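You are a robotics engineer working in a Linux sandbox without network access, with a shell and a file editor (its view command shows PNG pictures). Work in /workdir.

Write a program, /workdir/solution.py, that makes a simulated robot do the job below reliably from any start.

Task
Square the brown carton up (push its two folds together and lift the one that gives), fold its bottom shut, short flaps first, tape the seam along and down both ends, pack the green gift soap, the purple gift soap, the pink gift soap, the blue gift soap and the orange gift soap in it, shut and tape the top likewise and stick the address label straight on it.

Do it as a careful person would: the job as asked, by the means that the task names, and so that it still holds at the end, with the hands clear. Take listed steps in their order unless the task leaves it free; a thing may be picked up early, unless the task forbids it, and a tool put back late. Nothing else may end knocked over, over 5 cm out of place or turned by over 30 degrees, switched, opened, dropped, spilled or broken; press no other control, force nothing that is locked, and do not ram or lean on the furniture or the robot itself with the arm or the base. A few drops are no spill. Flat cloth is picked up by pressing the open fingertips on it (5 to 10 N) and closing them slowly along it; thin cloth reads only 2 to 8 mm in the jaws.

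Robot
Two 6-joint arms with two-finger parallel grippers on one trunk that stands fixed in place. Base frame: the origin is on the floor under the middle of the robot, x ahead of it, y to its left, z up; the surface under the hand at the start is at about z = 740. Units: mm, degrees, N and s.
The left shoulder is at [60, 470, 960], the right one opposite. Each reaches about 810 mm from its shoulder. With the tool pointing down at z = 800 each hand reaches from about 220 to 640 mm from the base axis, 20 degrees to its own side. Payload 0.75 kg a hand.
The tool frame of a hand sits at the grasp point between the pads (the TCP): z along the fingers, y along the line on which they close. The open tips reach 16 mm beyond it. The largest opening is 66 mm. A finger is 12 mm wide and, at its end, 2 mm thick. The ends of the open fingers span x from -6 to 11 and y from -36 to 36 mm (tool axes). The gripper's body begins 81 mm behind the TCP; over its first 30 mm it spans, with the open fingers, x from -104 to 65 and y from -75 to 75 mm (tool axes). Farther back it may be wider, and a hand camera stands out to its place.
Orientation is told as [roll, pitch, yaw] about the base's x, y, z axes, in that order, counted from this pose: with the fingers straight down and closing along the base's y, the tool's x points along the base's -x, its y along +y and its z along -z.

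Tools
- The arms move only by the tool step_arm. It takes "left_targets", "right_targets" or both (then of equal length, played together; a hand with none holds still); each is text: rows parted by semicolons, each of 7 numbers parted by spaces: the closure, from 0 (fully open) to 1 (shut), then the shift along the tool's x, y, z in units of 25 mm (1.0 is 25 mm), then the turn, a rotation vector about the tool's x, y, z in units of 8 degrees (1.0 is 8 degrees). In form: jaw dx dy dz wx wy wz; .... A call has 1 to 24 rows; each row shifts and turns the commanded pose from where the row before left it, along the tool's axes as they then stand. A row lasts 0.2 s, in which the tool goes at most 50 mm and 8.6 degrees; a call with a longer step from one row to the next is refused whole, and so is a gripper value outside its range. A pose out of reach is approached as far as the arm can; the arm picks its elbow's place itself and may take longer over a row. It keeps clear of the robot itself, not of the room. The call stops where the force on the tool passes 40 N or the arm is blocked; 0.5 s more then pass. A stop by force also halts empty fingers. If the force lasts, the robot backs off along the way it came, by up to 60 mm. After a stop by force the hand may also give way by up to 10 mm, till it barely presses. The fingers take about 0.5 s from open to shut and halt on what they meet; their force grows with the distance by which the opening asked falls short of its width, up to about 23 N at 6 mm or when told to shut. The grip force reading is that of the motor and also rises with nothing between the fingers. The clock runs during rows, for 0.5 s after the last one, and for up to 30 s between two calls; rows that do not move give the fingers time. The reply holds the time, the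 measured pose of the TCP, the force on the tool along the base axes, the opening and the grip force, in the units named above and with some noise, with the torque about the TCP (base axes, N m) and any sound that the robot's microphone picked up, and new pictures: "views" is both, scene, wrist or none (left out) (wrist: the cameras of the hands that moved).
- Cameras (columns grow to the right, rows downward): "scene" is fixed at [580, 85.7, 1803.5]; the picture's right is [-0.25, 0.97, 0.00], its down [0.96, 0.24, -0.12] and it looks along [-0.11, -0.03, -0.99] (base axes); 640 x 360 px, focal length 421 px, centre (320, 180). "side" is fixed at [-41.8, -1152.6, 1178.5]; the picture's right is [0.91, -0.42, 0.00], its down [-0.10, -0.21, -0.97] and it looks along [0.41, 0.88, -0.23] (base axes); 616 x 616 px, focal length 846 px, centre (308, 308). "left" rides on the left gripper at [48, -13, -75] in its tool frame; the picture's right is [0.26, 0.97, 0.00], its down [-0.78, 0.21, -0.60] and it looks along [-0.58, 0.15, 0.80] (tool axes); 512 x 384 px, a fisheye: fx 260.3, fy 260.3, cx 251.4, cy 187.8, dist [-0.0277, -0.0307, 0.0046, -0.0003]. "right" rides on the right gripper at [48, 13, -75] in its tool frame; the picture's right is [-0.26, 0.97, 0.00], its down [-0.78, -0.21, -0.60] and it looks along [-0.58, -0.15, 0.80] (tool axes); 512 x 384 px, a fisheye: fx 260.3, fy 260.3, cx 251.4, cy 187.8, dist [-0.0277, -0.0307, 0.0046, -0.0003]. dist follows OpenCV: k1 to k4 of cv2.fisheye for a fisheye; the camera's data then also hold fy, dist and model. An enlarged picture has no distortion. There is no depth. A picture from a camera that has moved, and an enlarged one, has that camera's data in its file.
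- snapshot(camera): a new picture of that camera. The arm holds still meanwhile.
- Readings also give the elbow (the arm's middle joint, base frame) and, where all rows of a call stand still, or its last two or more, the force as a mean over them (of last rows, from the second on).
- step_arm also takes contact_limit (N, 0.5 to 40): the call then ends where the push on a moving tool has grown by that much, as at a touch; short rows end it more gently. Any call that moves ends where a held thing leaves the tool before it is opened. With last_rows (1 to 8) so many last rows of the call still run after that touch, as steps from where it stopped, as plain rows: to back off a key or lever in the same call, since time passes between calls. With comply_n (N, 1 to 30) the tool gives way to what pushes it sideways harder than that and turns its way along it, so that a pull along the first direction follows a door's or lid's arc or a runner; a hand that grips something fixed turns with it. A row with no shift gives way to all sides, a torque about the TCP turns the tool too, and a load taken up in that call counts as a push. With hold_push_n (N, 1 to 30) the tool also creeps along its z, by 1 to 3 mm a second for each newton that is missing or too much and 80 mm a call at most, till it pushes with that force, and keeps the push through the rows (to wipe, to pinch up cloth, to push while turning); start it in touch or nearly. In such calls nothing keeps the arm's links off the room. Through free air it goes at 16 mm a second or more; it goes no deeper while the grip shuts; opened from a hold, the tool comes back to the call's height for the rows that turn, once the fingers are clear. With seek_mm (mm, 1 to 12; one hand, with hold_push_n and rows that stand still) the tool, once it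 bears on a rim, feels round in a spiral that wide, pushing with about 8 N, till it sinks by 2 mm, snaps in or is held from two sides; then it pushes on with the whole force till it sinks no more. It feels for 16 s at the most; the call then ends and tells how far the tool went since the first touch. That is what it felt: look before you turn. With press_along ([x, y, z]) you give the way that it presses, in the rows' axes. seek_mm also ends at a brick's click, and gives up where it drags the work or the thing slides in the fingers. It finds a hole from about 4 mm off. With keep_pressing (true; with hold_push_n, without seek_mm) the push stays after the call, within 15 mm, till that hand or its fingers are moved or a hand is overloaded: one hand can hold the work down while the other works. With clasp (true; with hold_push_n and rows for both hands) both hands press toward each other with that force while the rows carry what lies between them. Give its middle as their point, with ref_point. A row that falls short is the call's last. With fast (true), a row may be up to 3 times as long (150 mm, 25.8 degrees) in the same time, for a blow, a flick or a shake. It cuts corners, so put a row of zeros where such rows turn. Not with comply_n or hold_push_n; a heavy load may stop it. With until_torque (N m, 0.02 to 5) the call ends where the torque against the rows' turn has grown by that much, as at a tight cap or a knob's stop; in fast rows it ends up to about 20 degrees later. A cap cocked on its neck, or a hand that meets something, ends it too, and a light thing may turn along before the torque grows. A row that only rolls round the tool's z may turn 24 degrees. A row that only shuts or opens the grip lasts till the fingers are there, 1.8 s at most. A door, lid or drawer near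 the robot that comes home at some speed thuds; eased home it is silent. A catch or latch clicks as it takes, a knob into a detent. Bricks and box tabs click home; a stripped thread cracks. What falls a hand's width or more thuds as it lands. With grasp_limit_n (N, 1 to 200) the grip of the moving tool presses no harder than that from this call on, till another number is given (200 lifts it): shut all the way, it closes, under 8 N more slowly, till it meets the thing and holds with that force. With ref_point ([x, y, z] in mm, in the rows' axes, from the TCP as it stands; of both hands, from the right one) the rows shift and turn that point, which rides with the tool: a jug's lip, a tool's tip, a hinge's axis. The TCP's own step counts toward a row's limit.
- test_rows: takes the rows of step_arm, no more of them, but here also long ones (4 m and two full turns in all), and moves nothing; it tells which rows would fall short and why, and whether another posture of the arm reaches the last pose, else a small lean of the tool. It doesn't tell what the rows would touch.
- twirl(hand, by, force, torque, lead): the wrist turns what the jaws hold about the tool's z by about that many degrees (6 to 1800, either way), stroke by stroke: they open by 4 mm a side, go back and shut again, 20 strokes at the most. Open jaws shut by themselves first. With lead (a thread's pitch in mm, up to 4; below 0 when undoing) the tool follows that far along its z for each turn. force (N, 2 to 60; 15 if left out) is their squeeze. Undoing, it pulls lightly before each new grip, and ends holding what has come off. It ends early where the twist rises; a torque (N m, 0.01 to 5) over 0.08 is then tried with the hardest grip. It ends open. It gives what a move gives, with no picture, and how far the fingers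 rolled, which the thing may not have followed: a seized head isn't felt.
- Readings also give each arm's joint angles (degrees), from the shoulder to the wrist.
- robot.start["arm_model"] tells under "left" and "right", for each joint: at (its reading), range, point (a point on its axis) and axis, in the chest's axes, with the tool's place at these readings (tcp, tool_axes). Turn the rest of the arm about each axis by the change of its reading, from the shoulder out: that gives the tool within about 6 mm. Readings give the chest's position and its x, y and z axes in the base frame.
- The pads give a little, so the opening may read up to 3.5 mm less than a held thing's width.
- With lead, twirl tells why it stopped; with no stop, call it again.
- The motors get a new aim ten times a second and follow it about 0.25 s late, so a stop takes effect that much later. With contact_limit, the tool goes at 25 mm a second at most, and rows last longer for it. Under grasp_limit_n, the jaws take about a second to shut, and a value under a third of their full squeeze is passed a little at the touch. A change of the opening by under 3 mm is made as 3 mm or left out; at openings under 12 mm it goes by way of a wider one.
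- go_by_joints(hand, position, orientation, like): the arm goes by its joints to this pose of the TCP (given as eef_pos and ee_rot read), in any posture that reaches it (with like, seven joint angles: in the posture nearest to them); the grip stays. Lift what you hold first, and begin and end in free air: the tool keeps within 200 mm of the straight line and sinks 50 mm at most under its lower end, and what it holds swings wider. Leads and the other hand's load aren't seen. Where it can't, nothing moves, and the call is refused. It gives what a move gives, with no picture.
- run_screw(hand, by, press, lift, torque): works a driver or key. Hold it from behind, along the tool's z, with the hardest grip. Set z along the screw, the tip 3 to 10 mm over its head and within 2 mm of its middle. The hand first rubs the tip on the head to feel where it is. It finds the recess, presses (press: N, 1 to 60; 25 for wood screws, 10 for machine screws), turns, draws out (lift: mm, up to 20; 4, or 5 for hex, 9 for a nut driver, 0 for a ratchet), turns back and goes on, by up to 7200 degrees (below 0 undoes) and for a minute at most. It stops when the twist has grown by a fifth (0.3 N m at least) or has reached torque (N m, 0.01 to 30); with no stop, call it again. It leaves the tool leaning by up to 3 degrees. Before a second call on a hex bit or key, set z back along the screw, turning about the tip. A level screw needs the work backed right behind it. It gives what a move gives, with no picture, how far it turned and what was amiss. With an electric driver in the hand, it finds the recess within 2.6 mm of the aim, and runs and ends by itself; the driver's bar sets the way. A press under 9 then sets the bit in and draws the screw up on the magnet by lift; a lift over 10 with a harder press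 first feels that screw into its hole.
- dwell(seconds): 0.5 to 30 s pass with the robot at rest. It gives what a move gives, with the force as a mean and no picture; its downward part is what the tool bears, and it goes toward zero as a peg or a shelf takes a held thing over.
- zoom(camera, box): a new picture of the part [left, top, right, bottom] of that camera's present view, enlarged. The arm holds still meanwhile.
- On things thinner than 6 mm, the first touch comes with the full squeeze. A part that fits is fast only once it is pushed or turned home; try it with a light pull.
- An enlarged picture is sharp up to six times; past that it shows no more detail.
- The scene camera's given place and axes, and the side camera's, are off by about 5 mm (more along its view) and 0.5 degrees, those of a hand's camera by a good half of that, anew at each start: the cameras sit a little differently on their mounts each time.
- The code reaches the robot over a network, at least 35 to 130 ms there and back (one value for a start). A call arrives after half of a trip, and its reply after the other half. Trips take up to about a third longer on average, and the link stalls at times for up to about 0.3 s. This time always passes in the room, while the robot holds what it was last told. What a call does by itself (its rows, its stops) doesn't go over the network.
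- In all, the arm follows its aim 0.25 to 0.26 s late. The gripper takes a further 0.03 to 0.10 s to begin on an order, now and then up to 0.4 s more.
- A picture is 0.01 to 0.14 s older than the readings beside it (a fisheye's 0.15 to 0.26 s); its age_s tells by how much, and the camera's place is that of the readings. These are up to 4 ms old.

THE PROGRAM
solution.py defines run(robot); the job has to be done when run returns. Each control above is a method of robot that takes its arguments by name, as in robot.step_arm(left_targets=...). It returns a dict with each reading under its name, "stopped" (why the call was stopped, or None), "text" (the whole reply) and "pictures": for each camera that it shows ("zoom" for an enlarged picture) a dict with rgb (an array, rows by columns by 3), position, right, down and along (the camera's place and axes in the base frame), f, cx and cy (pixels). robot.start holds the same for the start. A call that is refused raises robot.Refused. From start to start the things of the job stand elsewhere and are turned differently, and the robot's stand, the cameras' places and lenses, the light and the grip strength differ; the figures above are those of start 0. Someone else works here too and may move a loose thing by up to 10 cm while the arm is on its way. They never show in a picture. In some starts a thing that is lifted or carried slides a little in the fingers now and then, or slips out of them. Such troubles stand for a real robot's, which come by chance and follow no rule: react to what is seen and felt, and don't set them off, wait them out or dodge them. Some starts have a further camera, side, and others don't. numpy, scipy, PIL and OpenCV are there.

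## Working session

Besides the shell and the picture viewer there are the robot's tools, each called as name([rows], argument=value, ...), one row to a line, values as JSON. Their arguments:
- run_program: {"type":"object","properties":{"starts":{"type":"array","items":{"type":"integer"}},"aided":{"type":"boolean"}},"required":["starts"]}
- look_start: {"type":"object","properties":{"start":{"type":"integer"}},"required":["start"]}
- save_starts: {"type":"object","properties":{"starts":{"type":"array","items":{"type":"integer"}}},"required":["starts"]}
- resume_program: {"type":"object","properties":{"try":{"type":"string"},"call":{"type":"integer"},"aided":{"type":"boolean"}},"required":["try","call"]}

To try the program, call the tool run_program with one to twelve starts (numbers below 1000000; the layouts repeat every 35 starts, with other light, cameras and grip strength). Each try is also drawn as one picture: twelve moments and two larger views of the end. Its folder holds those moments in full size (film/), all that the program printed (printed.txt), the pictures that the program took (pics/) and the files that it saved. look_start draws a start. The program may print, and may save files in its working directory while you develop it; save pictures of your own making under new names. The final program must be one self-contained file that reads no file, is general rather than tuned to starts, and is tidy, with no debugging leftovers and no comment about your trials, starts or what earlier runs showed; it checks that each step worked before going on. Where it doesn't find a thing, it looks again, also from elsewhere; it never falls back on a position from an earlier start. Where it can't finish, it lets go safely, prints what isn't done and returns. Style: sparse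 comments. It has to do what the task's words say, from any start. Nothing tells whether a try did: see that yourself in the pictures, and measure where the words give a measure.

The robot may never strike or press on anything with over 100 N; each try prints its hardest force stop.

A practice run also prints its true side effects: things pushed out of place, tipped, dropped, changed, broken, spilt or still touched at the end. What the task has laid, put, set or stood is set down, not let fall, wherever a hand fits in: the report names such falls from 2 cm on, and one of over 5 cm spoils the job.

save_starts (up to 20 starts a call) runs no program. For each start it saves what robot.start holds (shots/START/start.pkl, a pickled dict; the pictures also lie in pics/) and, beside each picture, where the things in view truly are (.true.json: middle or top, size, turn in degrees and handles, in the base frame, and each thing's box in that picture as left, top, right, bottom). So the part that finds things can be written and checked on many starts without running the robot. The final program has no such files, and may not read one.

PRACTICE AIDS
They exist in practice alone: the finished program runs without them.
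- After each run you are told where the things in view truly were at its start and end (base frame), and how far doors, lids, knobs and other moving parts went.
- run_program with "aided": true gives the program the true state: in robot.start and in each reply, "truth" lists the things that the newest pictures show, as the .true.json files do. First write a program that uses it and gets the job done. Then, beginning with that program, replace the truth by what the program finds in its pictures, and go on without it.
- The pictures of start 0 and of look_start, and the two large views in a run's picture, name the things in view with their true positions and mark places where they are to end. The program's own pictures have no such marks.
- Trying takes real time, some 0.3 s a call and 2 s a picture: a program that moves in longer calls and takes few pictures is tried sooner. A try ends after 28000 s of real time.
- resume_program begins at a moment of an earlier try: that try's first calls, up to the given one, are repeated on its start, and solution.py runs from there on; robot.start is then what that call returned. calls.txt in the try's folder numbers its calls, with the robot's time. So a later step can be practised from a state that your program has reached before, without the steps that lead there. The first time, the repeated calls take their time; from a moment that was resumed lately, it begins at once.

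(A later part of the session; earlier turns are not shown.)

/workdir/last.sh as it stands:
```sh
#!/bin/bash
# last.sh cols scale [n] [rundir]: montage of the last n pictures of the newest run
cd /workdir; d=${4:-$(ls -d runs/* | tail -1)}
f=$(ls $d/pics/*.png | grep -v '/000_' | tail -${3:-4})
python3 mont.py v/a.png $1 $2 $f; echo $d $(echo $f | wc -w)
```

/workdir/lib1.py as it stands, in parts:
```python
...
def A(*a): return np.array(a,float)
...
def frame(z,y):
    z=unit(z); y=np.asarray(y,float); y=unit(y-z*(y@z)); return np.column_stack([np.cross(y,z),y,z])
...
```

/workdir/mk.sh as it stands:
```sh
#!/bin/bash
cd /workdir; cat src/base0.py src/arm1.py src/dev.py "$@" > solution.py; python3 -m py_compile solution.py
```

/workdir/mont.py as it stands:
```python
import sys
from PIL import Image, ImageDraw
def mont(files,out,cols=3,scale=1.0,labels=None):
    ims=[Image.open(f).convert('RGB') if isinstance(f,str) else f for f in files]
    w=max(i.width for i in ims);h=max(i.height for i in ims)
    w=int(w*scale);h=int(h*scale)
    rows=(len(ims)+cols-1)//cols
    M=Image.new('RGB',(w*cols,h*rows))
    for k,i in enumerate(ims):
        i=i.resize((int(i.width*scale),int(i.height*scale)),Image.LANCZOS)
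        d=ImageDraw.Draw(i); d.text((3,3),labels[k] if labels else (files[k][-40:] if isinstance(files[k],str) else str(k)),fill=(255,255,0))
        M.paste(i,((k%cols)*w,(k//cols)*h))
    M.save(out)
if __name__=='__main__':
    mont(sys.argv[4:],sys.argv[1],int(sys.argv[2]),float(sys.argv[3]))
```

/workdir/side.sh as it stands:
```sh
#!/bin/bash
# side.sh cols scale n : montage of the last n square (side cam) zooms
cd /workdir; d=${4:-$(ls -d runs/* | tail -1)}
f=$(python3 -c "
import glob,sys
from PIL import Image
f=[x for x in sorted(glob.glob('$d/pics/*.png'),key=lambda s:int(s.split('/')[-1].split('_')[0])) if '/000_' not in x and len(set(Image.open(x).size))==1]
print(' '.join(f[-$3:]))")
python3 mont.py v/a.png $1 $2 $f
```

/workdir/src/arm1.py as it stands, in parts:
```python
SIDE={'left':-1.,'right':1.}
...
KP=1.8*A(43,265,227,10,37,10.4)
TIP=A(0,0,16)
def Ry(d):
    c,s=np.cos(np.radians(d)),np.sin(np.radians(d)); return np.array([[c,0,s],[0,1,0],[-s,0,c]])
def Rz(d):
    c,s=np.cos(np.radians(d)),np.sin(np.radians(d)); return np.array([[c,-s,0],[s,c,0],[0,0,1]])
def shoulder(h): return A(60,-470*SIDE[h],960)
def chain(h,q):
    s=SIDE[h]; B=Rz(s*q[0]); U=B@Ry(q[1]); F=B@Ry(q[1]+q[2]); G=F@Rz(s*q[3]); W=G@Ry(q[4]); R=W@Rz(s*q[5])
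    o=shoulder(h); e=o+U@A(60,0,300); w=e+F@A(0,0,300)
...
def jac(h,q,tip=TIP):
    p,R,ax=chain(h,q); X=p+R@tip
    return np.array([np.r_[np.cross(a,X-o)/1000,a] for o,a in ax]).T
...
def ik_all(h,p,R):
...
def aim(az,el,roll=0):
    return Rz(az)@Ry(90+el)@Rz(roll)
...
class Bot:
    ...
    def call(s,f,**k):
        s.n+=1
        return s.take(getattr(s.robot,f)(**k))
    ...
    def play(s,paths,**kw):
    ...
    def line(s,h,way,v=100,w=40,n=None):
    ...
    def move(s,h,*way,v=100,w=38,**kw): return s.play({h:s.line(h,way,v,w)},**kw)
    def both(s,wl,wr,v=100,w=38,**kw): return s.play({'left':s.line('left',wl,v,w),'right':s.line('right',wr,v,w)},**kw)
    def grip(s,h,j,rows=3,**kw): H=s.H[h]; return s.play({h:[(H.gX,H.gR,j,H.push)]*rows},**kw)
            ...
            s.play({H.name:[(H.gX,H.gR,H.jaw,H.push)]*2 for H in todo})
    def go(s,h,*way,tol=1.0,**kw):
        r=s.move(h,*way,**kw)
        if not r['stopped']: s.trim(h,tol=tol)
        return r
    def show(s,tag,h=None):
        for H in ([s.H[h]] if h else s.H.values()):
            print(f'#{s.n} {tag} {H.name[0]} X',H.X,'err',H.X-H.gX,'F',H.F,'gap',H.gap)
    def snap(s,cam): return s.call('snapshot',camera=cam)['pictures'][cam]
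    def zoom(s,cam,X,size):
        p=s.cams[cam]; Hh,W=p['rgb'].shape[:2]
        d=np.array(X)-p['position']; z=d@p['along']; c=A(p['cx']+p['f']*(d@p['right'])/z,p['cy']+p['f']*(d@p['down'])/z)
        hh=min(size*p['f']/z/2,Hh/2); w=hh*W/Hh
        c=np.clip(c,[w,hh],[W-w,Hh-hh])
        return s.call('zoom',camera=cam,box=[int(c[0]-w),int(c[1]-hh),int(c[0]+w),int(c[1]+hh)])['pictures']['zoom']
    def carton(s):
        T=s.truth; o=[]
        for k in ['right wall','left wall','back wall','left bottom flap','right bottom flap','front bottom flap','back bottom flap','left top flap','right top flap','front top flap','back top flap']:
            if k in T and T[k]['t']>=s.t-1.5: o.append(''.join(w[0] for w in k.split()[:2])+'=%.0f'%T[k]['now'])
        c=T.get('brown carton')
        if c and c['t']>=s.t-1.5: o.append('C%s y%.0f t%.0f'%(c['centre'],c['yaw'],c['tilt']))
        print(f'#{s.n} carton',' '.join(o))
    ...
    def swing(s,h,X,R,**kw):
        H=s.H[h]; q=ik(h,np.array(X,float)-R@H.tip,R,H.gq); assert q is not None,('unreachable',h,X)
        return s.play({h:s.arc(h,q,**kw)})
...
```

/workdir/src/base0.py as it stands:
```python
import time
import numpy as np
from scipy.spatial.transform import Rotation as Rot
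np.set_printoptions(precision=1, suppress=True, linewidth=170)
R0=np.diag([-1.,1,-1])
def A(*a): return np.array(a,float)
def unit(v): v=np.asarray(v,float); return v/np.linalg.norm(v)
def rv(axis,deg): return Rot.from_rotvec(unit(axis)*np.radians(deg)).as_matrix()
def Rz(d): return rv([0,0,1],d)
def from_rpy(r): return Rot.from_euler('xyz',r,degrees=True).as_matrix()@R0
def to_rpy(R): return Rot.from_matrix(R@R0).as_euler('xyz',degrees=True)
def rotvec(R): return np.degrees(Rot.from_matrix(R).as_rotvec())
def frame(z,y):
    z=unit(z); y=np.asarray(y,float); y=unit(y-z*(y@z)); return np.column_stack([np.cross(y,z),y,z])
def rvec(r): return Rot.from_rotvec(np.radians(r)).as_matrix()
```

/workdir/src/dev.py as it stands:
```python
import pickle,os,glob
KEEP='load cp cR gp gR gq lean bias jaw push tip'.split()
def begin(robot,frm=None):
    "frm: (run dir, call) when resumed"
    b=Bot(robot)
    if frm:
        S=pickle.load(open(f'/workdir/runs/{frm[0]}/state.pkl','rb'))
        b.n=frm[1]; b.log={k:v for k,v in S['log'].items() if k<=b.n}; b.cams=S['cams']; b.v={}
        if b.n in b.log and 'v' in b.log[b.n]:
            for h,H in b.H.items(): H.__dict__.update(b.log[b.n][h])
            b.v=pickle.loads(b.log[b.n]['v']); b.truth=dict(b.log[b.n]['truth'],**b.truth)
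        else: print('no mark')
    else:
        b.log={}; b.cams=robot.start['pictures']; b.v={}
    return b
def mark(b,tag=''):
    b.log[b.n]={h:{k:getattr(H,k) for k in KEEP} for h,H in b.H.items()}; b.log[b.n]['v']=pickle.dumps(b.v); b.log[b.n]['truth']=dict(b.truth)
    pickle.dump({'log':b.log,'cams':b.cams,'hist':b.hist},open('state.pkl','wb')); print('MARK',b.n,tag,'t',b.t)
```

resume_program(try="039_start20", call=163, aided=true)

```text
start 20: the program ran to its end; ended at 225 s after 12 calls; force stops 0; side effects: none; picture: runs/043_start20/film.png
truly, at the start (base frame, mm): brown carton middle [478.0, 74.0, 742.0], turned -85.0 degrees; green gift soap middle [615.0, 306.0, 764.0], turned 100.0 degrees; brown carton inside top [438.0, 70.0, 818.0], turned -85.0 degrees; purple gift soap middle [602.0, 415.0, 764.0], turned 93.0 degrees; pink gift soap middle [531.0, 296.0, 764.0], turned 95.0 degrees; blue gift soap middle [517.0, 405.0, 764.0], turned 102.0 degrees; orange gift soap middle [440.0, 340.0, 764.0], turned 99.0 degrees; address label middle [372.0, -438.0, 824.0], turned -89.0 degrees; brown carton back bottom flap middle [408.0, -83.0, 751.0], turned to 0.0 degrees (shut 90.0, open 0.0); brown carton right bottom flap middle [415.0, -118.0, 744.0], turned to -0.0 degrees (shut 90.0, open 0.0); brown carton front bottom flap middle [394.0, 66.0, 742.0], turned to 0.0 degrees (shut 90.0, open 0.0); brown carton back wall middle [491.0, -76.0, 751.0], turned to 178.0 degrees (shut 90.0, open 0.0); brown carton left bottom flap middle [395.0, 101.0, 748.0], turned to 0.0 degrees (shut 90.0, open 0.0); brown carton right wall middle [495.0, -111.0, 744.0], turned to 2.0 degrees (shut 90.0, open 0.0); soap board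 middle [524.0, 351.0, 744.0], turned 97.0 degrees; brown carton left wall middle [474.0, 109.0, 748.0], turned to 2.0 degrees (shut 90.0, open 0.0)
truly, at the end (base frame, mm): brown carton middle [486.0, 34.0, 861.0], turned 139.0 degrees; green gift soap middle [615.0, 306.0, 764.0], turned 100.0 degrees; brown carton inside top [436.0, -24.0, 901.0], turned 139.0 degrees; purple gift soap middle [602.0, 415.0, 764.0], turned 93.0 degrees; pink gift soap middle [531.0, 296.0, 764.0], turned 95.0 degrees; blue gift soap middle [517.0, 405.0, 764.0], turned 102.0 degrees; orange gift soap middle [440.0, 340.0, 764.0], turned 99.0 degrees; address label middle [372.0, -438.0, 824.0], turned -89.0 degrees; brown carton back bottom flap middle [374.0, -72.0, 945.0], turned to 0.2 degrees (shut 90.0, open 0.0); brown carton left bottom flap middle [514.0, -92.0, 941.0], turned to 0.4 degrees (shut 90.0, open 0.0); brown carton back wall middle [374.0, -72.0, 861.0], turned to 95.8 degrees (shut 90.0, open 0.0); brown carton left wall middle [514.0, -92.0, 861.0], turned to 84.2 degrees (shut 90.0, open 0.0); red tape gun middle [457.0, -314.0, 778.0], turned 1.0 degrees; brown carton right bottom flap middle [346.0, 54.0, 941.0], turned to 1.4 degrees (shut 90.0, open 0.0); brown carton right wall middle [346.0, 55.0, 861.0], turned to 84.2 degrees (shut 90.0, open 0.0); label feeder middle [398.0, -438.0, 786.0], turned -89.0 degrees
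truly, parts that move: brown carton back bottom flap turns from 90 (shut) to 0 (open) degrees: 0 at the start, -1.8 to 1.3 on the way, 0.2 at the end; brown carton right bottom flap turns from 90 (shut) to 0 (open) degrees: -0 at the start, -0 to 1.5 on the way, 1.4 at the end; brown carton front bottom flap turns from 90 (shut) to 0 (open) degrees: 0 at the start, 0 to 0.4 on the way, 0.4 at the end; brown carton back wall turns from 90 (shut) to 0 (open) degrees: 178 at the start, 95.8 to 178 on the way, 95.8 at the end; brown carton left bottom flap turns from 90 (shut) to 0 (open) degrees: 0 at the start, 0 to 0.4 on the way, 0.4 at the end; brown carton right wall turns from 90 (shut) to 0 (open) degrees: 2 at the start, 2 to 84.2 on the way, 84.2 at the end; brown carton left wall turns from 90 (shut) to 0 (open) degrees: 2 at the start, 2 to 84.2 on the way, 84.2 at the end; brown carton back top flap turns from 90 (shut) to 0 (open) degrees: 0.1 at the start, 0.1 to 0.3 on the way, 0.3 at the end
[[ 40.5  44.5  36.8  15.1  85.6 -48.9]
 [ 42.4  27.9  65.9   5.2  66.9 -15.3]
 [ 48.5  20.9  77.   -9.4  64.2  28.3]
 [ 56.1  23.1  73.6 -18.9  75.9  70.1]
 [ 61.1  35.   53.8 -19.4  96.2 103.8]]
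#169 carton rw=84 lw=84 bw=96 lb=0 rb=2 fb=0 bb=-2 bt=0 C[485.0, 30.0, 877.0] y140 t86
#170 down r X [360.6 -60.2 969.7] err [-0.8  1.2 -0.3] F [1.1 2.2 3. ] gap 2.4
#175 carton rw=84 lw=84 bw=96 lb=0 rb=1 bb=0 C[486.0, 34.0, 861.0] y139 t90
{'name': 'brown carton inside', 'top': [436.0, -24.0, 901.0], 'size': [208.0, 138.0], 'yaw': 139.0, 't': 224.6}
MARK 175  t 224.6
```

```bash
cd /workdir && ./last.sh 2 0.7 4
```

```text
runs/043_start20 4
```

View /workdir/v/a.png

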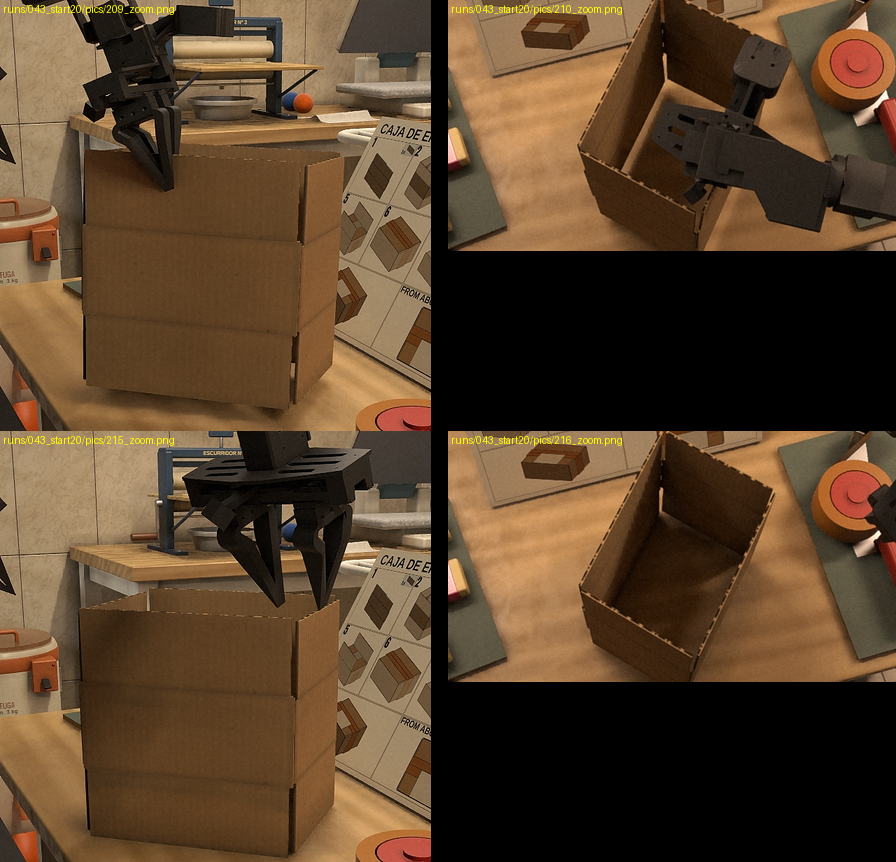

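```bash
cd /workdir && cat > src/e2.py <<'EOF'
Z=A(0,0,1)
def tn(a): return np.tan(np.radians(a))
def run(robot):
    b=begin(robot,('043_start20',175)); b.R.tip=TIP
    C=A(430,-19,740); dl=49; u=Rz(dl)@A(0,1,0); n=Rz(dl)@A(1,0,0)
    def look(tag):
        b.zoom('side',C+[0,0,190],400); b.zoom('scene',C+[0,0,190],300); b.carton()
    def pose(h,a,l=45,off=3):
        s=-SIDE[h]; r=np.radians(a); inw=-s*u
        X=C+s*u*110+n*25+Z*163+l*(inw*np.sin(r)+Z*np.cos(r))+off*(-inw*np.cos(r)+Z*np.sin(r))
        ln,lo=(15,0) if h=='right' else (10,np.interp(a,[0,130],[25,12]))
        return X,frame(-Z+tn(ln)*n+tn(lo)*inw,u)
    def sweep(a0,a1,l=45):
        b.both(*[[pose(h,a,l) for a in np.linspace(a0,a1,7)[1:]] for h in SIDE],v=60)
    for h in SIDE:
        for a in (0,60,130): X,R=pose(h,a,off=20 if a==0 else 3); print(h,ik_all(h,X-R@TIP,R)[:1])
    X,R=pose('left',0,off=30); b.swing('left',X+u*40+Z*60,R); b.grip('left',1); b.go('left',(X,))
    X,R=pose('right',0,off=20); b.grip('right',1); b.move('right',(X-u*20-n*50+Z*50,R),(X-n*30,R),(X,R)); look(0)
    b.both(*[[pose(h,0)] for h in SIDE],v=40)
    sweep(0,60); look(0); sweep(60,135); b.show('held'); look(0); b.call('dwell',seconds=8); sweep(135,60); look(0); mark(b)
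EOF
./mk.sh src/e2.py
```

```text
(no output)
```

resume_program(try="043_start20", call=175, aided=true)

```text
start 20: the program ran to its end; ended at 256 s after 20 calls; force stops 0; side effects: none; picture: runs/044_start20/film.png
truly, at the start (base frame, mm): brown carton middle [478.0, 74.0, 742.0], turned -85.0 degrees; green gift soap middle [615.0, 306.0, 764.0], turned 100.0 degrees; brown carton inside top [438.0, 70.0, 818.0], turned -85.0 degrees; purple gift soap middle [602.0, 415.0, 764.0], turned 93.0 degrees; pink gift soap middle [531.0, 296.0, 764.0], turned 95.0 degrees; blue gift soap middle [517.0, 405.0, 764.0], turned 102.0 degrees; orange gift soap middle [440.0, 340.0, 764.0], turned 99.0 degrees; address label middle [372.0, -438.0, 824.0], turned -89.0 degrees; brown carton back bottom flap middle [408.0, -83.0, 751.0], turned to 0.0 degrees (shut 90.0, open 0.0); brown carton right bottom flap middle [415.0, -118.0, 744.0], turned to -0.0 degrees (shut 90.0, open 0.0); brown carton front bottom flap middle [394.0, 66.0, 742.0], turned to 0.0 degrees (shut 90.0, open 0.0); brown carton back wall middle [491.0, -76.0, 751.0], turned to 178.0 degrees (shut 90.0, open 0.0); brown carton left bottom flap middle [395.0, 101.0, 748.0], turned to 0.0 degrees (shut 90.0, open 0.0); brown carton right wall middle [495.0, -111.0, 744.0], turned to 2.0 degrees (shut 90.0, open 0.0); soap board middle [524.0, 351.0, 744.0], turned 97.0 degrees; brown carton left wall middle [474.0, 109.0, 748.0], turned to 2.0 degrees (shut 90.0, open 0.0)
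truly, at the end (base frame, mm): brown carton middle [439.0, 72.0, 861.0], turned 140.0 degrees; green gift soap middle [615.0, 306.0, 764.0], turned 100.0 degrees; brown carton inside top [390.0, 13.0, 901.0], turned 140.0 degrees; purple gift soap middle [602.0, 415.0, 764.0], turned 93.0 degrees; pink gift soap middle [531.0, 296.0, 764.0], turned 95.0 degrees; blue gift soap middle [517.0, 405.0, 764.0], turned 102.0 degrees; orange gift soap middle [440.0, 340.0, 764.0], turned 99.0 degrees; address label middle [372.0, -438.0, 824.0], turned -89.0 degrees; brown carton left bottom flap middle [463.0, -47.0, 939.0], turned to 21.3 degrees (shut 90.0, open 0.0); brown carton front bottom flap middle [440.0, 73.0, 945.0], turned to -1.3 degrees (shut 90.0, open 0.0); brown carton right bottom flap middle [326.0, 64.0, 922.0], turned to 61.2 degrees (shut 90.0, open 0.0); brown carton left wall middle [473.0, -57.0, 861.0], turned to 87.4 degrees (shut 90.0, open 0.0); brown carton back bottom flap middle [335.0, -42.0, 945.0], turned to -0.6 degrees (shut 90.0, open 0.0); brown carton right wall middle [302.0, 87.0, 861.0], turned to 87.4 degrees (shut 90.0, open 0.0); brown carton back wall middle [336.0, -42.0, 861.0], turned to 92.6 degrees (shut 90.0, open 0.0); brown carton left top flap middle [473.0, -57.0, 782.0], turned to 0.0 degrees (shut 90.0, open 0.0)
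truly, parts that move: brown carton back bottom flap turns from 90 (shut) to 0 (open) degrees: 0 at the start, -4.1 to 1.3 on the way, -0.6 at the end; brown carton right bottom flap turns from 90 (shut) to 0 (open) degrees: -0 at the start, -0 to 103.2 on the way, 61.2 at the end; brown carton front bottom flap turns from 90 (shut) to 0 (open) degrees: 0 at the start, -1.5 to 0.4 on the way, -1.3 at the end; brown carton back wall turns from 90 (shut) to 0 (open) degrees: 178 at the start, 92.6 to 178 on the way, 92.6 at the end; brown carton left bottom flap turns from 90 (shut) to 0 (open) degrees: 0 at the start, 0 to 29 on the way, 21.3 at the end; brown carton right wall turns from 90 (shut) to 0 (open) degrees: 2 at the start, 2 to 87.4 on the way, 87.4 at the end; brown carton left wall turns from 90 (shut) to 0 (open) degrees: 2 at the start, 2 to 87.4 on the way, 87.4 at the end; brown carton back top flap turns from 90 (shut) to 0 (open) degrees: 0.1 at the start, 0.1 to 0.3 on the way, 0.3 at the end
left [array([ 60.6,  11.9,  97.6, -21.6,  51.7, 118.1])]
left [array([ 57.6,  26.4,  77.6, -16.5,  61.4, 111.1])]
left [array([ 57. ,  33.6,  74.3, -14.2,  63.9, 110.3])]
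right [array([ 37.4,  49.7,  31. ,   3. ,  84.6, -11.5])]
right [array([43.2, 45.2, 43.3,  1.5, 76.6, -5.9])]
right [array([43.1, 46.1, 51.5,  1.6, 67.4, -6.3])]
#184 carton rw=84 lw=84 lb=0 rb=1 fb=0 bb=0 lt=0 rt=-0 C[486.0, 34.0, 861.0] y139 t90
#188 carton rw=81 lw=81 bw=99 lb=26 rb=39 fb=-2 bb=-4 rt=-0 C[490.0, 24.0, 861.0] y140 t90
#189 held l X [389.7  44.9 897.5] err [ 0.7 -4.8 24.2] F [ 4.1 -5.5 14.7] gap 0.0
#189 held r X [531.4 -69.6 893.6] err [ 27.6 -19.6  20.3] F [ 6.9 -1.3 16.3] gap 0.0
#191 carton rw=87 lw=87 bw=93 lb=29 rb=101 fb=-1 bb=-1 lt=0 C[470.0, 43.0, 861.0] y140 t90
#195 carton rw=87 lw=87 bw=93 lb=21 rb=61 fb=-1 bb=-1 lt=0 C[439.0, 72.0, 861.0] y140 t90
MARK 195  t 255.6
```

```bash
cd /workdir && ./side.sh 4 0.5 4
```

```text
(no output)
```

View /workdir/v/a.png

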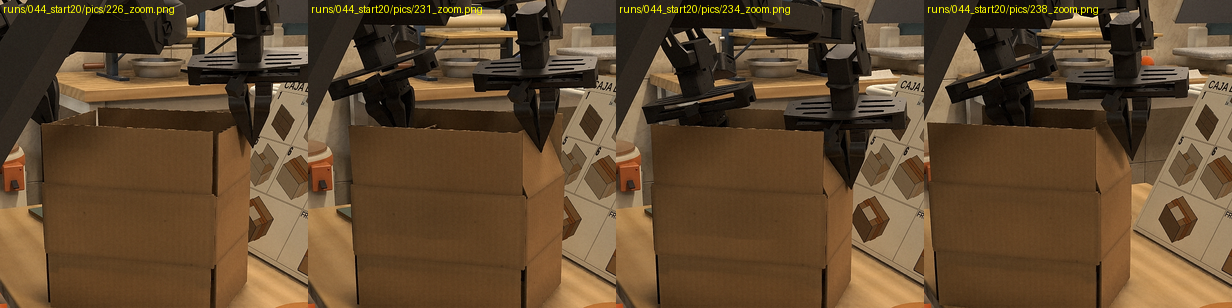

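```bash
cd /workdir && python3 - <<'EOF'
s=open('src/arm1.py').read()
s=s.replace('''    def go(s,h,*way''','''    def resist(s,H):
        "the force that would take up the joints' lag"
        W=jac(H.name,H.q,H.tip)[:3].T/NOISE[:,None]
        return np.linalg.solve(W.T@W+np.eye(3)/25,W.T@(np.radians(H.gq-H.q)*KP/NOISE))
    def follow(s,paths,fmax=12,tol=4,tries=3,v=60,gain=.8):
        for i in range(len(next(iter(paths.values())))):
            for k in range(tries):
                rows={}
                for h,way in paths.items():
                    H=s.H[h]; F=H.push+gain*s.resist(H); F*=min(1,fmax/max(np.linalg.norm(F),1e-6))
                    rows[h]=s.line(h,[(way[i][0],way[i][1],None,F)],v)
                r=s.play(rows)
                if r['stopped']: return False
                if all(np.linalg.norm(s.H[h].gX-s.H[h].X)<tol for h in paths): break
        return True
    def go(s,h,*way''')
s=s.replace("TIP=A(0,0,16)\n","TIP=A(0,0,16)\nNOISE=A(.2,4,2,.06,.3,.05)\nZ=A(0,0,1)\nO=np.zeros(3)\ndef tn(a): return np.tan(np.radians(a))\ndef sn(a): return np.sin(np.radians(a))\ndef cs(a): return np.cos(np.radians(a))\n")
s=s.replace("'F',H.F,'gap',H.gap)","'push',H.push,'F',H.F,'gap',H.gap)")
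open('src/arm1.py','w').write(s)
EOF
cat > src/e2.py <<'EOF'
def run(robot):
    b=begin(robot,('042_start20',224))
    C=A(401,-26,740); dl=6; u=Rz(dl)@A(0,1,0); n=Rz(dl)@A(1,0,0)
    def look(tag):
        b.zoom('side',C+[0,0,190],400); b.zoom('scene',C+[0,0,190],300); b.carton()
    def pose(h,a,l=55,off=3):
        s=-SIDE[h]; inw=-s*n
        X=C+s*n*77+u*(50 if h=='left' else 20)+Z*167+l*(inw*sn(a)+Z*cs(a))+off*(-inw*cs(a)+Z*sn(a))
        return X,(aim(40,42) if h=='right' else aim(-118,42))
    for h in SIDE:
        for a in (0,60,90): X,R=pose(h,a,off=20 if a==0 else 3); print(h,ik_all(h,X-R@TIP,R))
    b.both(*[[(b.H[h].gX+Z*90-SIDE[h]*u*40,)] for h in SIDE])
    for h in SIDE:
        X,R=pose(h,0,off=20); b.swing(h,X+Z*70,R); b.go(h,(X,))
    look(0); mark(b)
    for a0,a1 in ((0,30),(30,60),(60,88)):
        b.follow({h:[pose(h,a) for a in np.linspace(a0,a1,4)[1:]] for h in SIDE}); b.show(a1); look(0)
    b.call('dwell',seconds=8); mark(b)
    b.both(*[[pose(h,a)+(None,O) for a in (80,60,40)] for h in SIDE]); look(0); mark(b)
EOF
./mk.sh src/e2.py
```

```text
(no output)
```

resume_program(try="042_start20", call=224, aided=true)

```text
start 20: the program crashed; ended at 318 s after 1 calls; force stops 0; side effects: none; picture: runs/045_start20/film.png
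truly, at the start (base frame, mm): brown carton middle [478.0, 74.0, 742.0], turned -85.0 degrees; green gift soap middle [615.0, 306.0, 764.0], turned 100.0 degrees; brown carton inside top [438.0, 70.0, 818.0], turned -85.0 degrees; purple gift soap middle [602.0, 415.0, 764.0], turned 93.0 degrees; pink gift soap middle [531.0, 296.0, 764.0], turned 95.0 degrees; blue gift soap middle [517.0, 405.0, 764.0], turned 102.0 degrees; orange gift soap middle [440.0, 340.0, 764.0], turned 99.0 degrees; address label middle [372.0, -438.0, 824.0], turned -89.0 degrees; brown carton back bottom flap middle [408.0, -83.0, 751.0], turned to 0.0 degrees (shut 90.0, open 0.0); brown carton right bottom flap middle [415.0, -118.0, 744.0], turned to -0.0 degrees (shut 90.0, open 0.0); brown carton front bottom flap middle [394.0, 66.0, 742.0], turned to 0.0 degrees (shut 90.0, open 0.0); brown carton back wall middle [491.0, -76.0, 751.0], turned to 178.0 degrees (shut 90.0, open 0.0); brown carton left bottom flap middle [395.0, 101.0, 748.0], turned to 0.0 degrees (shut 90.0, open 0.0); brown carton right wall middle [495.0, -111.0, 744.0], turned to 2.0 degrees (shut 90.0, open 0.0); soap board middle [524.0, 351.0, 744.0], turned 97.0 degrees; brown carton left wall middle [474.0, 109.0, 748.0], turned to 2.0 degrees (shut 90.0, open 0.0)
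truly, at the end (base frame, mm): brown carton middle [325.0, -31.0, 861.0], turned -84.0 degrees; green gift soap middle [615.0, 306.0, 764.0], turned 100.0 degrees; brown carton inside top [401.0, -23.0, 901.0], turned -84.0 degrees; purple gift soap middle [602.0, 415.0, 764.0], turned 93.0 degrees; pink gift soap middle [531.0, 296.0, 764.0], turned 95.0 degrees; blue gift soap middle [517.0, 405.0, 764.0], turned 102.0 degrees; orange gift soap middle [440.0, 340.0, 764.0], turned 99.0 degrees; address label middle [372.0, -438.0, 824.0], turned -89.0 degrees; brown carton right bottom flap middle [411.0, -99.0, 907.0], turned to 84.8 degrees (shut 90.0, open 0.0); brown carton left bottom flap middle [393.0, 48.0, 910.0], turned to 79.9 degrees (shut 90.0, open 0.0); brown carton right wall middle [414.0, -137.0, 861.0], turned to 87.7 degrees (shut 90.0, open 0.0); brown carton back bottom flap middle [479.0, -21.0, 945.0], turned to -1.5 degrees (shut 90.0, open 0.0); brown carton left wall middle [390.0, 85.0, 861.0], turned to 87.7 degrees (shut 90.0, open 0.0); brown carton front bottom flap middle [324.0, -31.0, 945.0], turned to -1.3 degrees (shut 90.0, open 0.0); brown carton back wall middle [478.0, -21.0, 861.0], turned to 92.3 degrees (shut 90.0, open 0.0); brown carton right top flap middle [413.0, -137.0, 782.0], turned to -0.0 degrees (shut 90.0, open 0.0)
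truly, parts that move: brown carton back bottom flap turns from 90 (shut) to 0 (open) degrees: 0 at the start, -1.5 to 0 on the way, -1.5 at the end; brown carton right bottom flap turns from 90 (shut) to 0 (open) degrees: -0 at the start, -0 to 152.1 on the way, 84.8 at the end; brown carton front bottom flap turns from 90 (shut) to 0 (open) degrees: 0 at the start, -1.4 to 0 on the way, -1.3 at the end; brown carton back wall turns from 90 (shut) to 0 (open) degrees: 178 at the start, 92.3 to 178 on the way, 92.3 at the end; brown carton left bottom flap turns from 90 (shut) to 0 (open) degrees: 0 at the start, 0 to 147.8 on the way, 79.9 at the end; brown carton right wall turns from 90 (shut) to 0 (open) degrees: 2 at the start, 2 to 87.7 on the way, 87.7 at the end; brown carton left wall turns from 90 (shut) to 0 (open) degrees: 2 at the start, 2 to 87.7 on the way, 87.7 at the end; brown carton right top flap turns from 90 (shut) to 0 (open) degrees: -0 at the start, -0 to -0 on the way, -0 at the end
left [array([ 30.1,  61.2,  18.4,  48.2,  95.4, -80.8]), array([  30.1,   61.2,   18.4, -131.8,  -95.4,   99.2])]
left [array([ 34.3,  41. ,  61.6,  49.3,  76.9, -95.3]), array([  34.3,   41. ,   61.6, -130.7,  -76.9,   84.7])]
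left [array([ 34.9,  41.1,  66.7,  50.4,  73.1, -99.1]), array([  34.9,   41.1,   66.7, -129.6,  -73.1,   80.9])]
right [array([ 71.2,   8.9, 109.1, -52.7,  28.9,  71.1]), array([  71.2,    8.9,  109.1,  127.3,  -28.9, -108.9])]
right [array([ 62.6,  16.5, 103.4, -50.1,  21.9,  63.5]), array([  62.6,   16.5,  103.4,  129.9,  -21.9, -116.5])]
right [array([ 61.6,  19.9, 103.9, -58. ,  18.8,  71.4]), array([  61.6,   19.9,  103.9,  122. ,  -18.8, -108.6])]
Traceback (most recent call last):
  File "solution.py", line 268, in run
    X,R=pose(h,0,off=20); b.swing(h,X+Z*70,R); b.go(h,(X,))
                          ~~~~~~~^^^^^^^^^^^^
  File "solution.py", line 214, in swing
    H=s.H[h]; q=ik(h,np.array(X,float)-R@H.tip,R,H.gq); assert q is not None,('unreachable',h,X)
                                                               ^^^^^^^^^^^^^
AssertionError: ('unreachable', 'left', array([ 492.2,   33.9, 1032. ]))
```

```bash
cd /workdir && ./side.sh 3 0.55 5
```

```text
Traceback (most recent call last):
  File "/workdir/mont.py", line 15, in <module>
    mont(sys.argv[4:],sys.argv[1],int(sys.argv[2]),float(sys.argv[3]))
    ~~~~^^^^^^^^^^^^^^^^^^^^^^^^^^^^^^^^^^^^^^^^^^^^^^^^^^^^^^^^^^^^^^
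  File "/workdir/mont.py", line 5, in mont
    w=max(i.width for i in ims);h=max(i.height for i in ims)
ValueError: max() iterable argument is empty
```

View /workdir/v/a.png

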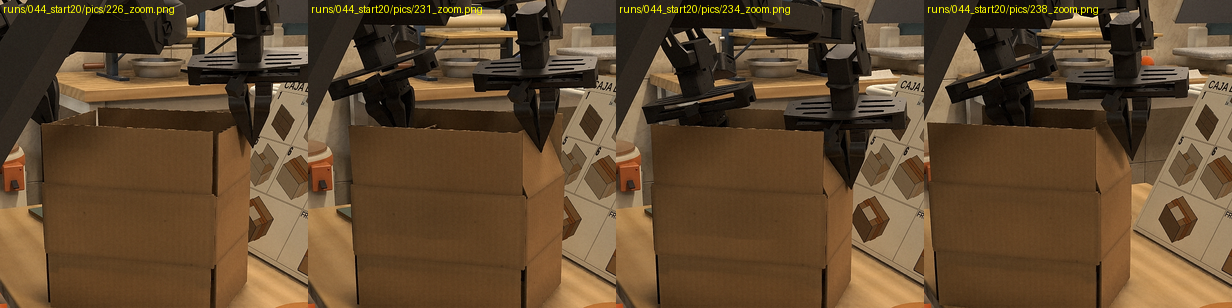

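```bash
cd /workdir && python3 - <<'EOF'
s=open('src/e2.py').read()
s=s.replace("""    for h in SIDE:
        for a in (0,60,90): X,R=pose(h,a,off=20 if a==0 else 3); print(h,ik_all(h,X-R@TIP,R))
""","")
s=s.replace("b.swing(h,X+Z*70,R); b.go(h,(X,))","W=X-SIDE[h]*u*(90 if h=='left' else 60); b.swing(h,W+Z*50,R); b.go(h,(W,),(X,))").replace("aim(-118,42)","aim(-112,40)")
open('src/e2.py','w').write(s)
EOF
./mk.sh src/e2.py; rm -f v/a.png
```

```text
(no output)
```

resume_program(try="042_start20", call=224, aided=true)

```text
start 20: the program ran to its end; ended at 366 s after 45 calls; force stops 0; side effects: none; picture: runs/046_start20/film.png
truly, at the start (base frame, mm): brown carton middle [478.0, 74.0, 742.0], turned -85.0 degrees; green gift soap middle [615.0, 306.0, 764.0], turned 100.0 degrees; brown carton inside top [438.0, 70.0, 818.0], turned -85.0 degrees; purple gift soap middle [602.0, 415.0, 764.0], turned 93.0 degrees; pink gift soap middle [531.0, 296.0, 764.0], turned 95.0 degrees; blue gift soap middle [517.0, 405.0, 764.0], turned 102.0 degrees; orange gift soap middle [440.0, 340.0, 764.0], turned 99.0 degrees; address label middle [372.0, -438.0, 824.0], turned -89.0 degrees; brown carton back bottom flap middle [408.0, -83.0, 751.0], turned to 0.0 degrees (shut 90.0, open 0.0); brown carton right bottom flap middle [415.0, -118.0, 744.0], turned to -0.0 degrees (shut 90.0, open 0.0); brown carton front bottom flap middle [394.0, 66.0, 742.0], turned to 0.0 degrees (shut 90.0, open 0.0); brown carton back wall middle [491.0, -76.0, 751.0], turned to 178.0 degrees (shut 90.0, open 0.0); brown carton left bottom flap middle [395.0, 101.0, 748.0], turned to 0.0 degrees (shut 90.0, open 0.0); brown carton right wall middle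 [495.0, -111.0, 744.0], turned to 2.0 degrees (shut 90.0, open 0.0); soap board middle [524.0, 351.0, 744.0], turned 97.0 degrees; brown carton left wall middle [474.0, 109.0, 748.0], turned to 2.0 degrees (shut 90.0, open 0.0)
truly, at the end (base frame, mm): brown carton middle [408.0, -29.0, 861.0], turned -70.0 degrees; green gift soap middle [615.0, 306.0, 764.0], turned 100.0 degrees; brown carton inside top [480.0, -3.0, 901.0], turned -70.0 degrees; purple gift soap middle [602.0, 415.0, 764.0], turned 93.0 degrees; pink gift soap middle [531.0, 296.0, 764.0], turned 95.0 degrees; blue gift soap middle [517.0, 405.0, 764.0], turned 102.0 degrees; orange gift soap middle [440.0, 340.0, 764.0], turned 99.0 degrees; address label middle [372.0, -438.0, 824.0], turned -89.0 degrees; brown carton left bottom flap middle [455.0, 64.0, 910.0], turned to 80.1 degrees (shut 90.0, open 0.0); brown carton front bottom flap middle [409.0, -28.0, 945.0], turned to 2.0 degrees (shut 90.0, open 0.0); brown carton back bottom flap middle [537.0, 11.0, 941.0], turned to 28.1 degrees (shut 90.0, open 0.0); brown carton left wall middle [443.0, 100.0, 861.0], turned to 87.7 degrees (shut 90.0, open 0.0); brown carton right bottom flap middle [507.0, -75.0, 905.0], turned to 88.0 degrees (shut 90.0, open 0.0); brown carton back wall middle [554.0, 17.0, 861.0], turned to 92.3 degrees (shut 90.0, open 0.0); brown carton front top flap middle [407.0, -29.0, 778.0], turned to -0.3 degrees (shut 90.0, open 0.0); brown carton left top flap middle [443.0, 100.0, 782.0], turned to 0.0 degrees (shut 90.0, open 0.0)
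truly, parts that move: brown carton back bottom flap turns from 90 (shut) to 0 (open) degrees: 0 at the start, -1.5 to 42 on the way, 28.1 at the end; brown carton right bottom flap turns from 90 (shut) to 0 (open) degrees: -0 at the start, -0 to 88.5 on the way, 88 at the end; brown carton front bottom flap turns from 90 (shut) to 0 (open) degrees: 0 at the start, -1.3 to 15.7 on the way, 2 at the end; brown carton back wall turns from 90 (shut) to 0 (open) degrees: 178 at the start, 90.9 to 178 on the way, 92.3 at the end; brown carton left bottom flap turns from 90 (shut) to 0 (open) degrees: 0 at the start, 0 to 84.1 on the way, 80.1 at the end; brown carton right wall turns from 90 (shut) to 0 (open) degrees: 2 at the start, 2 to 89.1 on the way, 87.7 at the end; brown carton left wall turns from 90 (shut) to 0 (open) degrees: 2 at the start, 2 to 89.1 on the way, 87.7 at the end; brown carton right top flap turns from 90 (shut) to 0 (open) degrees: -0 at the start, -0 to -0 on the way, -0 at the end
#235 carton rw=88 lw=88 bw=92 lb=80 rb=85 fb=-1 bb=-2 ft=1 C[325.0, -31.0, 861.0] y-84 t90
MARK 235  t 332.7
#244 30 l X [452.4  33.2 957.6] err [4.8 4.1 1.5] push [-5.1 -7.  -6.6] F [25.1 -6.   2.8] gap 0.0
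#244 30 r X [341.   -9.7 951.5] err [-6.1  1.8 -4.7] push [ 8.8  3.1 -7.5] F [-13.5 -10.2   1.9] gap 0.0
#246 carton rw=89 lw=89 bw=91 lb=81 rb=85 fb=12 bb=23 ft=0 C[343.0, -48.0, 861.0] y-75 t90
#255 60 l X [422.2  27.1 936.9] err [-4.3  0.1 -0.2] push [-0.1  0.6  0.3] F [ 1.  -0.8 -4.2] gap 0.0
#255 60 r X [366.4 -10.  929.8] err [-1.8 -0.6 -7.2] push [ 2.3  3.8 -7.5] F [-2.2 -5.8  1.7] gap 0.0
#257 carton lw=88 bw=92 lb=84 rb=88 fb=4 bb=26 lt=0 ft=-1 C[399.0, -35.0, 861.0] y-68 t90
#263 88 l X [418.1  25.4 916.9] err [ 0.3 -0.7  5. ] push [ 0.4 -0.1 -1.2] F [ 1.8 -0.6  7.6] gap 0.0
#263 88 r X [374.7 -12.3 903.6] err [-2.2 -3.9 -8.3] push [ 2.1  2.2 -3.3] F [-1.3 -0.7  0.5] gap 0.0
#265 carton lw=88 bw=92 lb=82 rb=88 fb=2 bb=36 lt=0 ft=-1 C[409.0, -28.0, 862.0] y-70 t90
MARK 266  t 364.1
#269 carton lw=88 bw=92 lb=80 rb=88 fb=2 bb=28 lt=0 ft=-0 C[408.0, -29.0, 861.0] y-70 t90
MARK 269  t 365.6
```

```bash
cd /workdir && ./side.sh 3 0.55 5
```

```text
(no output)
```

View /workdir/v/a.png

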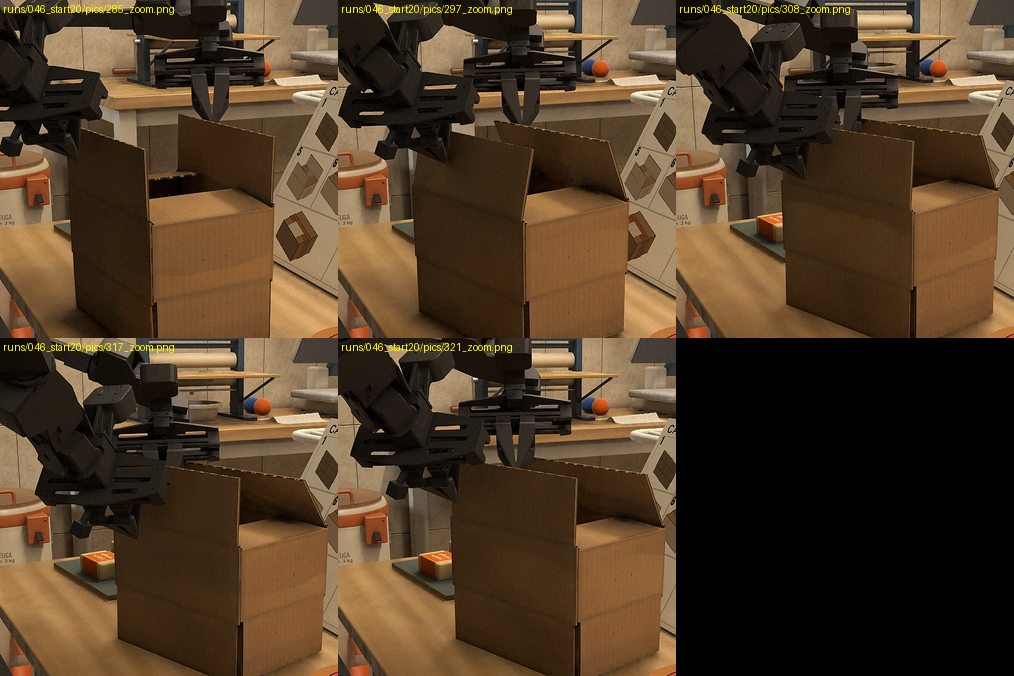

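```bash
cd /workdir
cat > src/e2.py <<'EOF'
def run(robot):
    b=begin(robot,('042_start20',224))
    C=A(401,-26,740); dl=6; u=Rz(dl)@A(0,1,0); n=Rz(dl)@A(1,0,0)
    def look(tag):
        b.zoom('side',C+[0,0,190],400); b.zoom('scene',C+[0,0,190],300); b.carton()
    def spose(h,a,l=36,off=3):
        s=-SIDE[h]; r=np.radians(a); inw=-s*u
        X=C+s*u*110+Z*163+l*(inw*np.sin(r)+Z*np.cos(r))+off*(-inw*np.cos(r)+Z*np.sin(r))
        return X,aim(dl-90*s,np.interp(a,[0,60,135,160],[55,60,76,86]),90*SIDE[h])
    def sweep(a0,a1): b.both(*[[spose(h,a) for a in np.linspace(a0,a1,7)[1:]] for h in SIDE],v=60)
    sweep(50,165); b.call('dwell',seconds=10); sweep(165,50); look(0)
    def pose(h,a,l=58,off=3):
        s=-SIDE[h]; inw=-s*n
        X=C+s*n*77+u*45+Z*167+l*(inw*sn(a)+Z*cs(a))+off*(-inw*cs(a)+Z*sn(a))
        return X,(aim(40,38) if h=='right' else aim(-112,38))
    b.both(*[[(b.H[h].gX+Z*90-SIDE[h]*u*40,)] for h in SIDE])
    for h in SIDE:
        X,R=pose(h,0,off=20); W=X-SIDE[h]*u*(90 if h=='left' else 60); b.swing(h,W+Z*50,R); b.go(h,(W,),(X,))
    mark(b)
    for a0,a1 in ((-5,15),(15,30),(30,60),(60,85)):
        b.follow({h:[pose(h,a,np.interp(a,[30,85],[58,48])) for a in np.linspace(a0,a1,4)[1:]] for h in SIDE}); b.show(a1); look(0)
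    b.call('dwell',seconds=8); mark(b)
    b.both(*[[pose(h,a)+(None,O) for a in (80,60,40)] for h in SIDE]); look(0); mark(b)
EOF
./mk.sh src/e2.py; rm -f v/a.png
```

```text
(no output)
```

resume_program(try="042_start20", call=224, aided=true)

```text
start 20: the program ran to its end; ended at 386 s after 54 calls; force stops 0; side effects: none; picture: runs/047_start20/film.png
truly, at the start (base frame, mm): brown carton middle [478.0, 74.0, 742.0], turned -85.0 degrees; green gift soap middle [615.0, 306.0, 764.0], turned 100.0 degrees; brown carton inside top [438.0, 70.0, 818.0], turned -85.0 degrees; purple gift soap middle [602.0, 415.0, 764.0], turned 93.0 degrees; pink gift soap middle [531.0, 296.0, 764.0], turned 95.0 degrees; blue gift soap middle [517.0, 405.0, 764.0], turned 102.0 degrees; orange gift soap middle [440.0, 340.0, 764.0], turned 99.0 degrees; address label middle [372.0, -438.0, 824.0], turned -89.0 degrees; brown carton back bottom flap middle [408.0, -83.0, 751.0], turned to 0.0 degrees (shut 90.0, open 0.0); brown carton right bottom flap middle [415.0, -118.0, 744.0], turned to -0.0 degrees (shut 90.0, open 0.0); brown carton front bottom flap middle [394.0, 66.0, 742.0], turned to 0.0 degrees (shut 90.0, open 0.0); brown carton back wall middle [491.0, -76.0, 751.0], turned to 178.0 degrees (shut 90.0, open 0.0); brown carton left bottom flap middle [395.0, 101.0, 748.0], turned to 0.0 degrees (shut 90.0, open 0.0); brown carton right wall middle [495.0, -111.0, 744.0], turned to 2.0 degrees (shut 90.0, open 0.0); soap board middle [524.0, 351.0, 744.0], turned 97.0 degrees; brown carton left wall middle [474.0, 109.0, 748.0], turned to 2.0 degrees (shut 90.0, open 0.0)
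truly, at the end (base frame, mm): brown carton middle [326.0, -28.0, 861.0], turned -84.0 degrees; green gift soap middle [615.0, 306.0, 764.0], turned 100.0 degrees; brown carton inside top [403.0, -19.0, 901.0], turned -84.0 degrees; purple gift soap middle [602.0, 415.0, 764.0], turned 93.0 degrees; pink gift soap middle [531.0, 296.0, 764.0], turned 95.0 degrees; blue gift soap middle [517.0, 405.0, 764.0], turned 102.0 degrees; orange gift soap middle [440.0, 340.0, 764.0], turned 99.0 degrees; address label middle [372.0, -438.0, 824.0], turned -89.0 degrees; brown carton front bottom flap middle [356.0, -25.0, 932.0], turned to 50.1 degrees (shut 90.0, open 0.0); brown carton back bottom flap middle [453.0, -20.0, 934.0], turned to 44.7 degrees (shut 90.0, open 0.0); brown carton left bottom flap middle [393.0, 50.0, 903.0], turned to 90.8 degrees (shut 90.0, open 0.0); brown carton back wall middle [480.0, -17.0, 861.0], turned to 92.6 degrees (shut 90.0, open 0.0); brown carton left wall middle [391.0, 89.0, 861.0], turned to 87.4 degrees (shut 90.0, open 0.0); brown carton right bottom flap middle [413.0, -96.0, 902.0], turned to 92.4 degrees (shut 90.0, open 0.0); brown carton front top flap middle [328.0, -28.0, 778.0], turned to 2.1 degrees (shut 90.0, open 0.0); brown carton right wall middle [416.0, -134.0, 861.0], turned to 87.4 degrees (shut 90.0, open 0.0)
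truly, parts that move: brown carton back bottom flap turns from 90 (shut) to 0 (open) degrees: 0 at the start, -1.5 to 77.2 on the way, 44.7 at the end; brown carton right bottom flap turns from 90 (shut) to 0 (open) degrees: -0 at the start, -0 to 152.4 on the way, 92.4 at the end; brown carton front bottom flap turns from 90 (shut) to 0 (open) degrees: 0 at the start, -1.3 to 85.7 on the way, 50.1 at the end; brown carton back wall turns from 90 (shut) to 0 (open) degrees: 178 at the start, 92.3 to 178 on the way, 92.6 at the end; brown carton left bottom flap turns from 90 (shut) to 0 (open) degrees: 0 at the start, 0 to 149.9 on the way, 90.8 at the end; brown carton right wall turns from 90 (shut) to 0 (open) degrees: 2 at the start, 2 to 87.7 on the way, 87.4 at the end; brown carton left wall turns from 90 (shut) to 0 (open) degrees: 2 at the start, 2 to 87.7 on the way, 87.4 at the end; brown carton right top flap turns from 90 (shut) to 0 (open) degrees: -0 at the start, -0 to -0 on the way, -0 at the end
#229 carton rw=88 lw=88 bw=92 lb=91 rb=92 fb=-1 bb=-1 rt=-0 C[323.0, -30.0, 861.0] y-83 t90
MARK 237  t 348.8
#244 15 l X [463.5  28.5 963.8] err [2.7 3.  0. ] push [-2.7 -2.8 -3. ] F [ 9.9 -2.3  0.4] gap 0.0
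#244 15 r X [330.4  13.1 963.1] err [-1.3  1.2 -0.7] push [ 3.3 -1.  -0.3] F [-6.5 -5.6  1.2] gap 0.0
#246 carton rw=87 lw=87 bw=93 lb=91 rb=92 fb=9 bb=10 ft=1 C[328.0, -27.0, 861.0] y-83 t90
#252 30 l X [446.9  25.1 959. ] err [0.3 1.1 0.3] push [-6.  -2.3 -3.3] F [ 25.2 -10.    0.3] gap 0.0
#252 30 r X [347.1  13.6 957.8] err [ 1.1  0.2 -0.9] push [ 9.5  2.4 -5.3] F [-10.4  -6.6   2.9] gap 0.0
#254 carton rw=87 lw=87 bw=93 lb=91 rb=92 fb=26 bb=26 ft=1 C[329.0, -28.0, 862.0] y-83 t90
#261 60 l X [428.9  22.2 942.6] err [-0.2 -0.   6.7] push [-1.5 -1.4 -2.6] F [11.6 -6.3  2. ] gap 0.0
#261 60 r X [366.1  15.2 939. ] err [ 2.6 -0.1  3.1] push [ 1.3  0.4 -7. ] F [-2.1 -4.7  6.8] gap 0.0
#263 carton rw=87 lw=87 bw=93 lb=91 rb=92 fb=59 bb=48 ft=3 C[326.0, -29.0, 861.0] y-83 t90
#272 85 l X [423.2  19.9 915.9] err [-2.3 -1.9  1.7] push [-2.2 -0.4 -2.9] F [-4.6  3.6  6.1] gap 0.0
#272 85 r X [365.2  19.4 918.8] err [-1.8  3.8  4.6] push [-0.2 -0.7 -0. ] F [-1.7 -5.1  7.2] gap 0.0
#274 carton lw=87 bw=93 lb=91 rb=92 fb=86 bb=77 lt=0 ft=5 C[323.0, -28.0, 861.0] y-84 t90
MARK 275  t 384.1
#278 carton rw=87 lw=87 bw=93 lb=91 rb=92 fb=50 bb=45 ft=2 C[326.0, -28.0, 861.0] y-84 t90
MARK 278  t 385.9
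```

```bash
cd /workdir && ./side.sh 3 0.55 6
```

```text
(no output)
```

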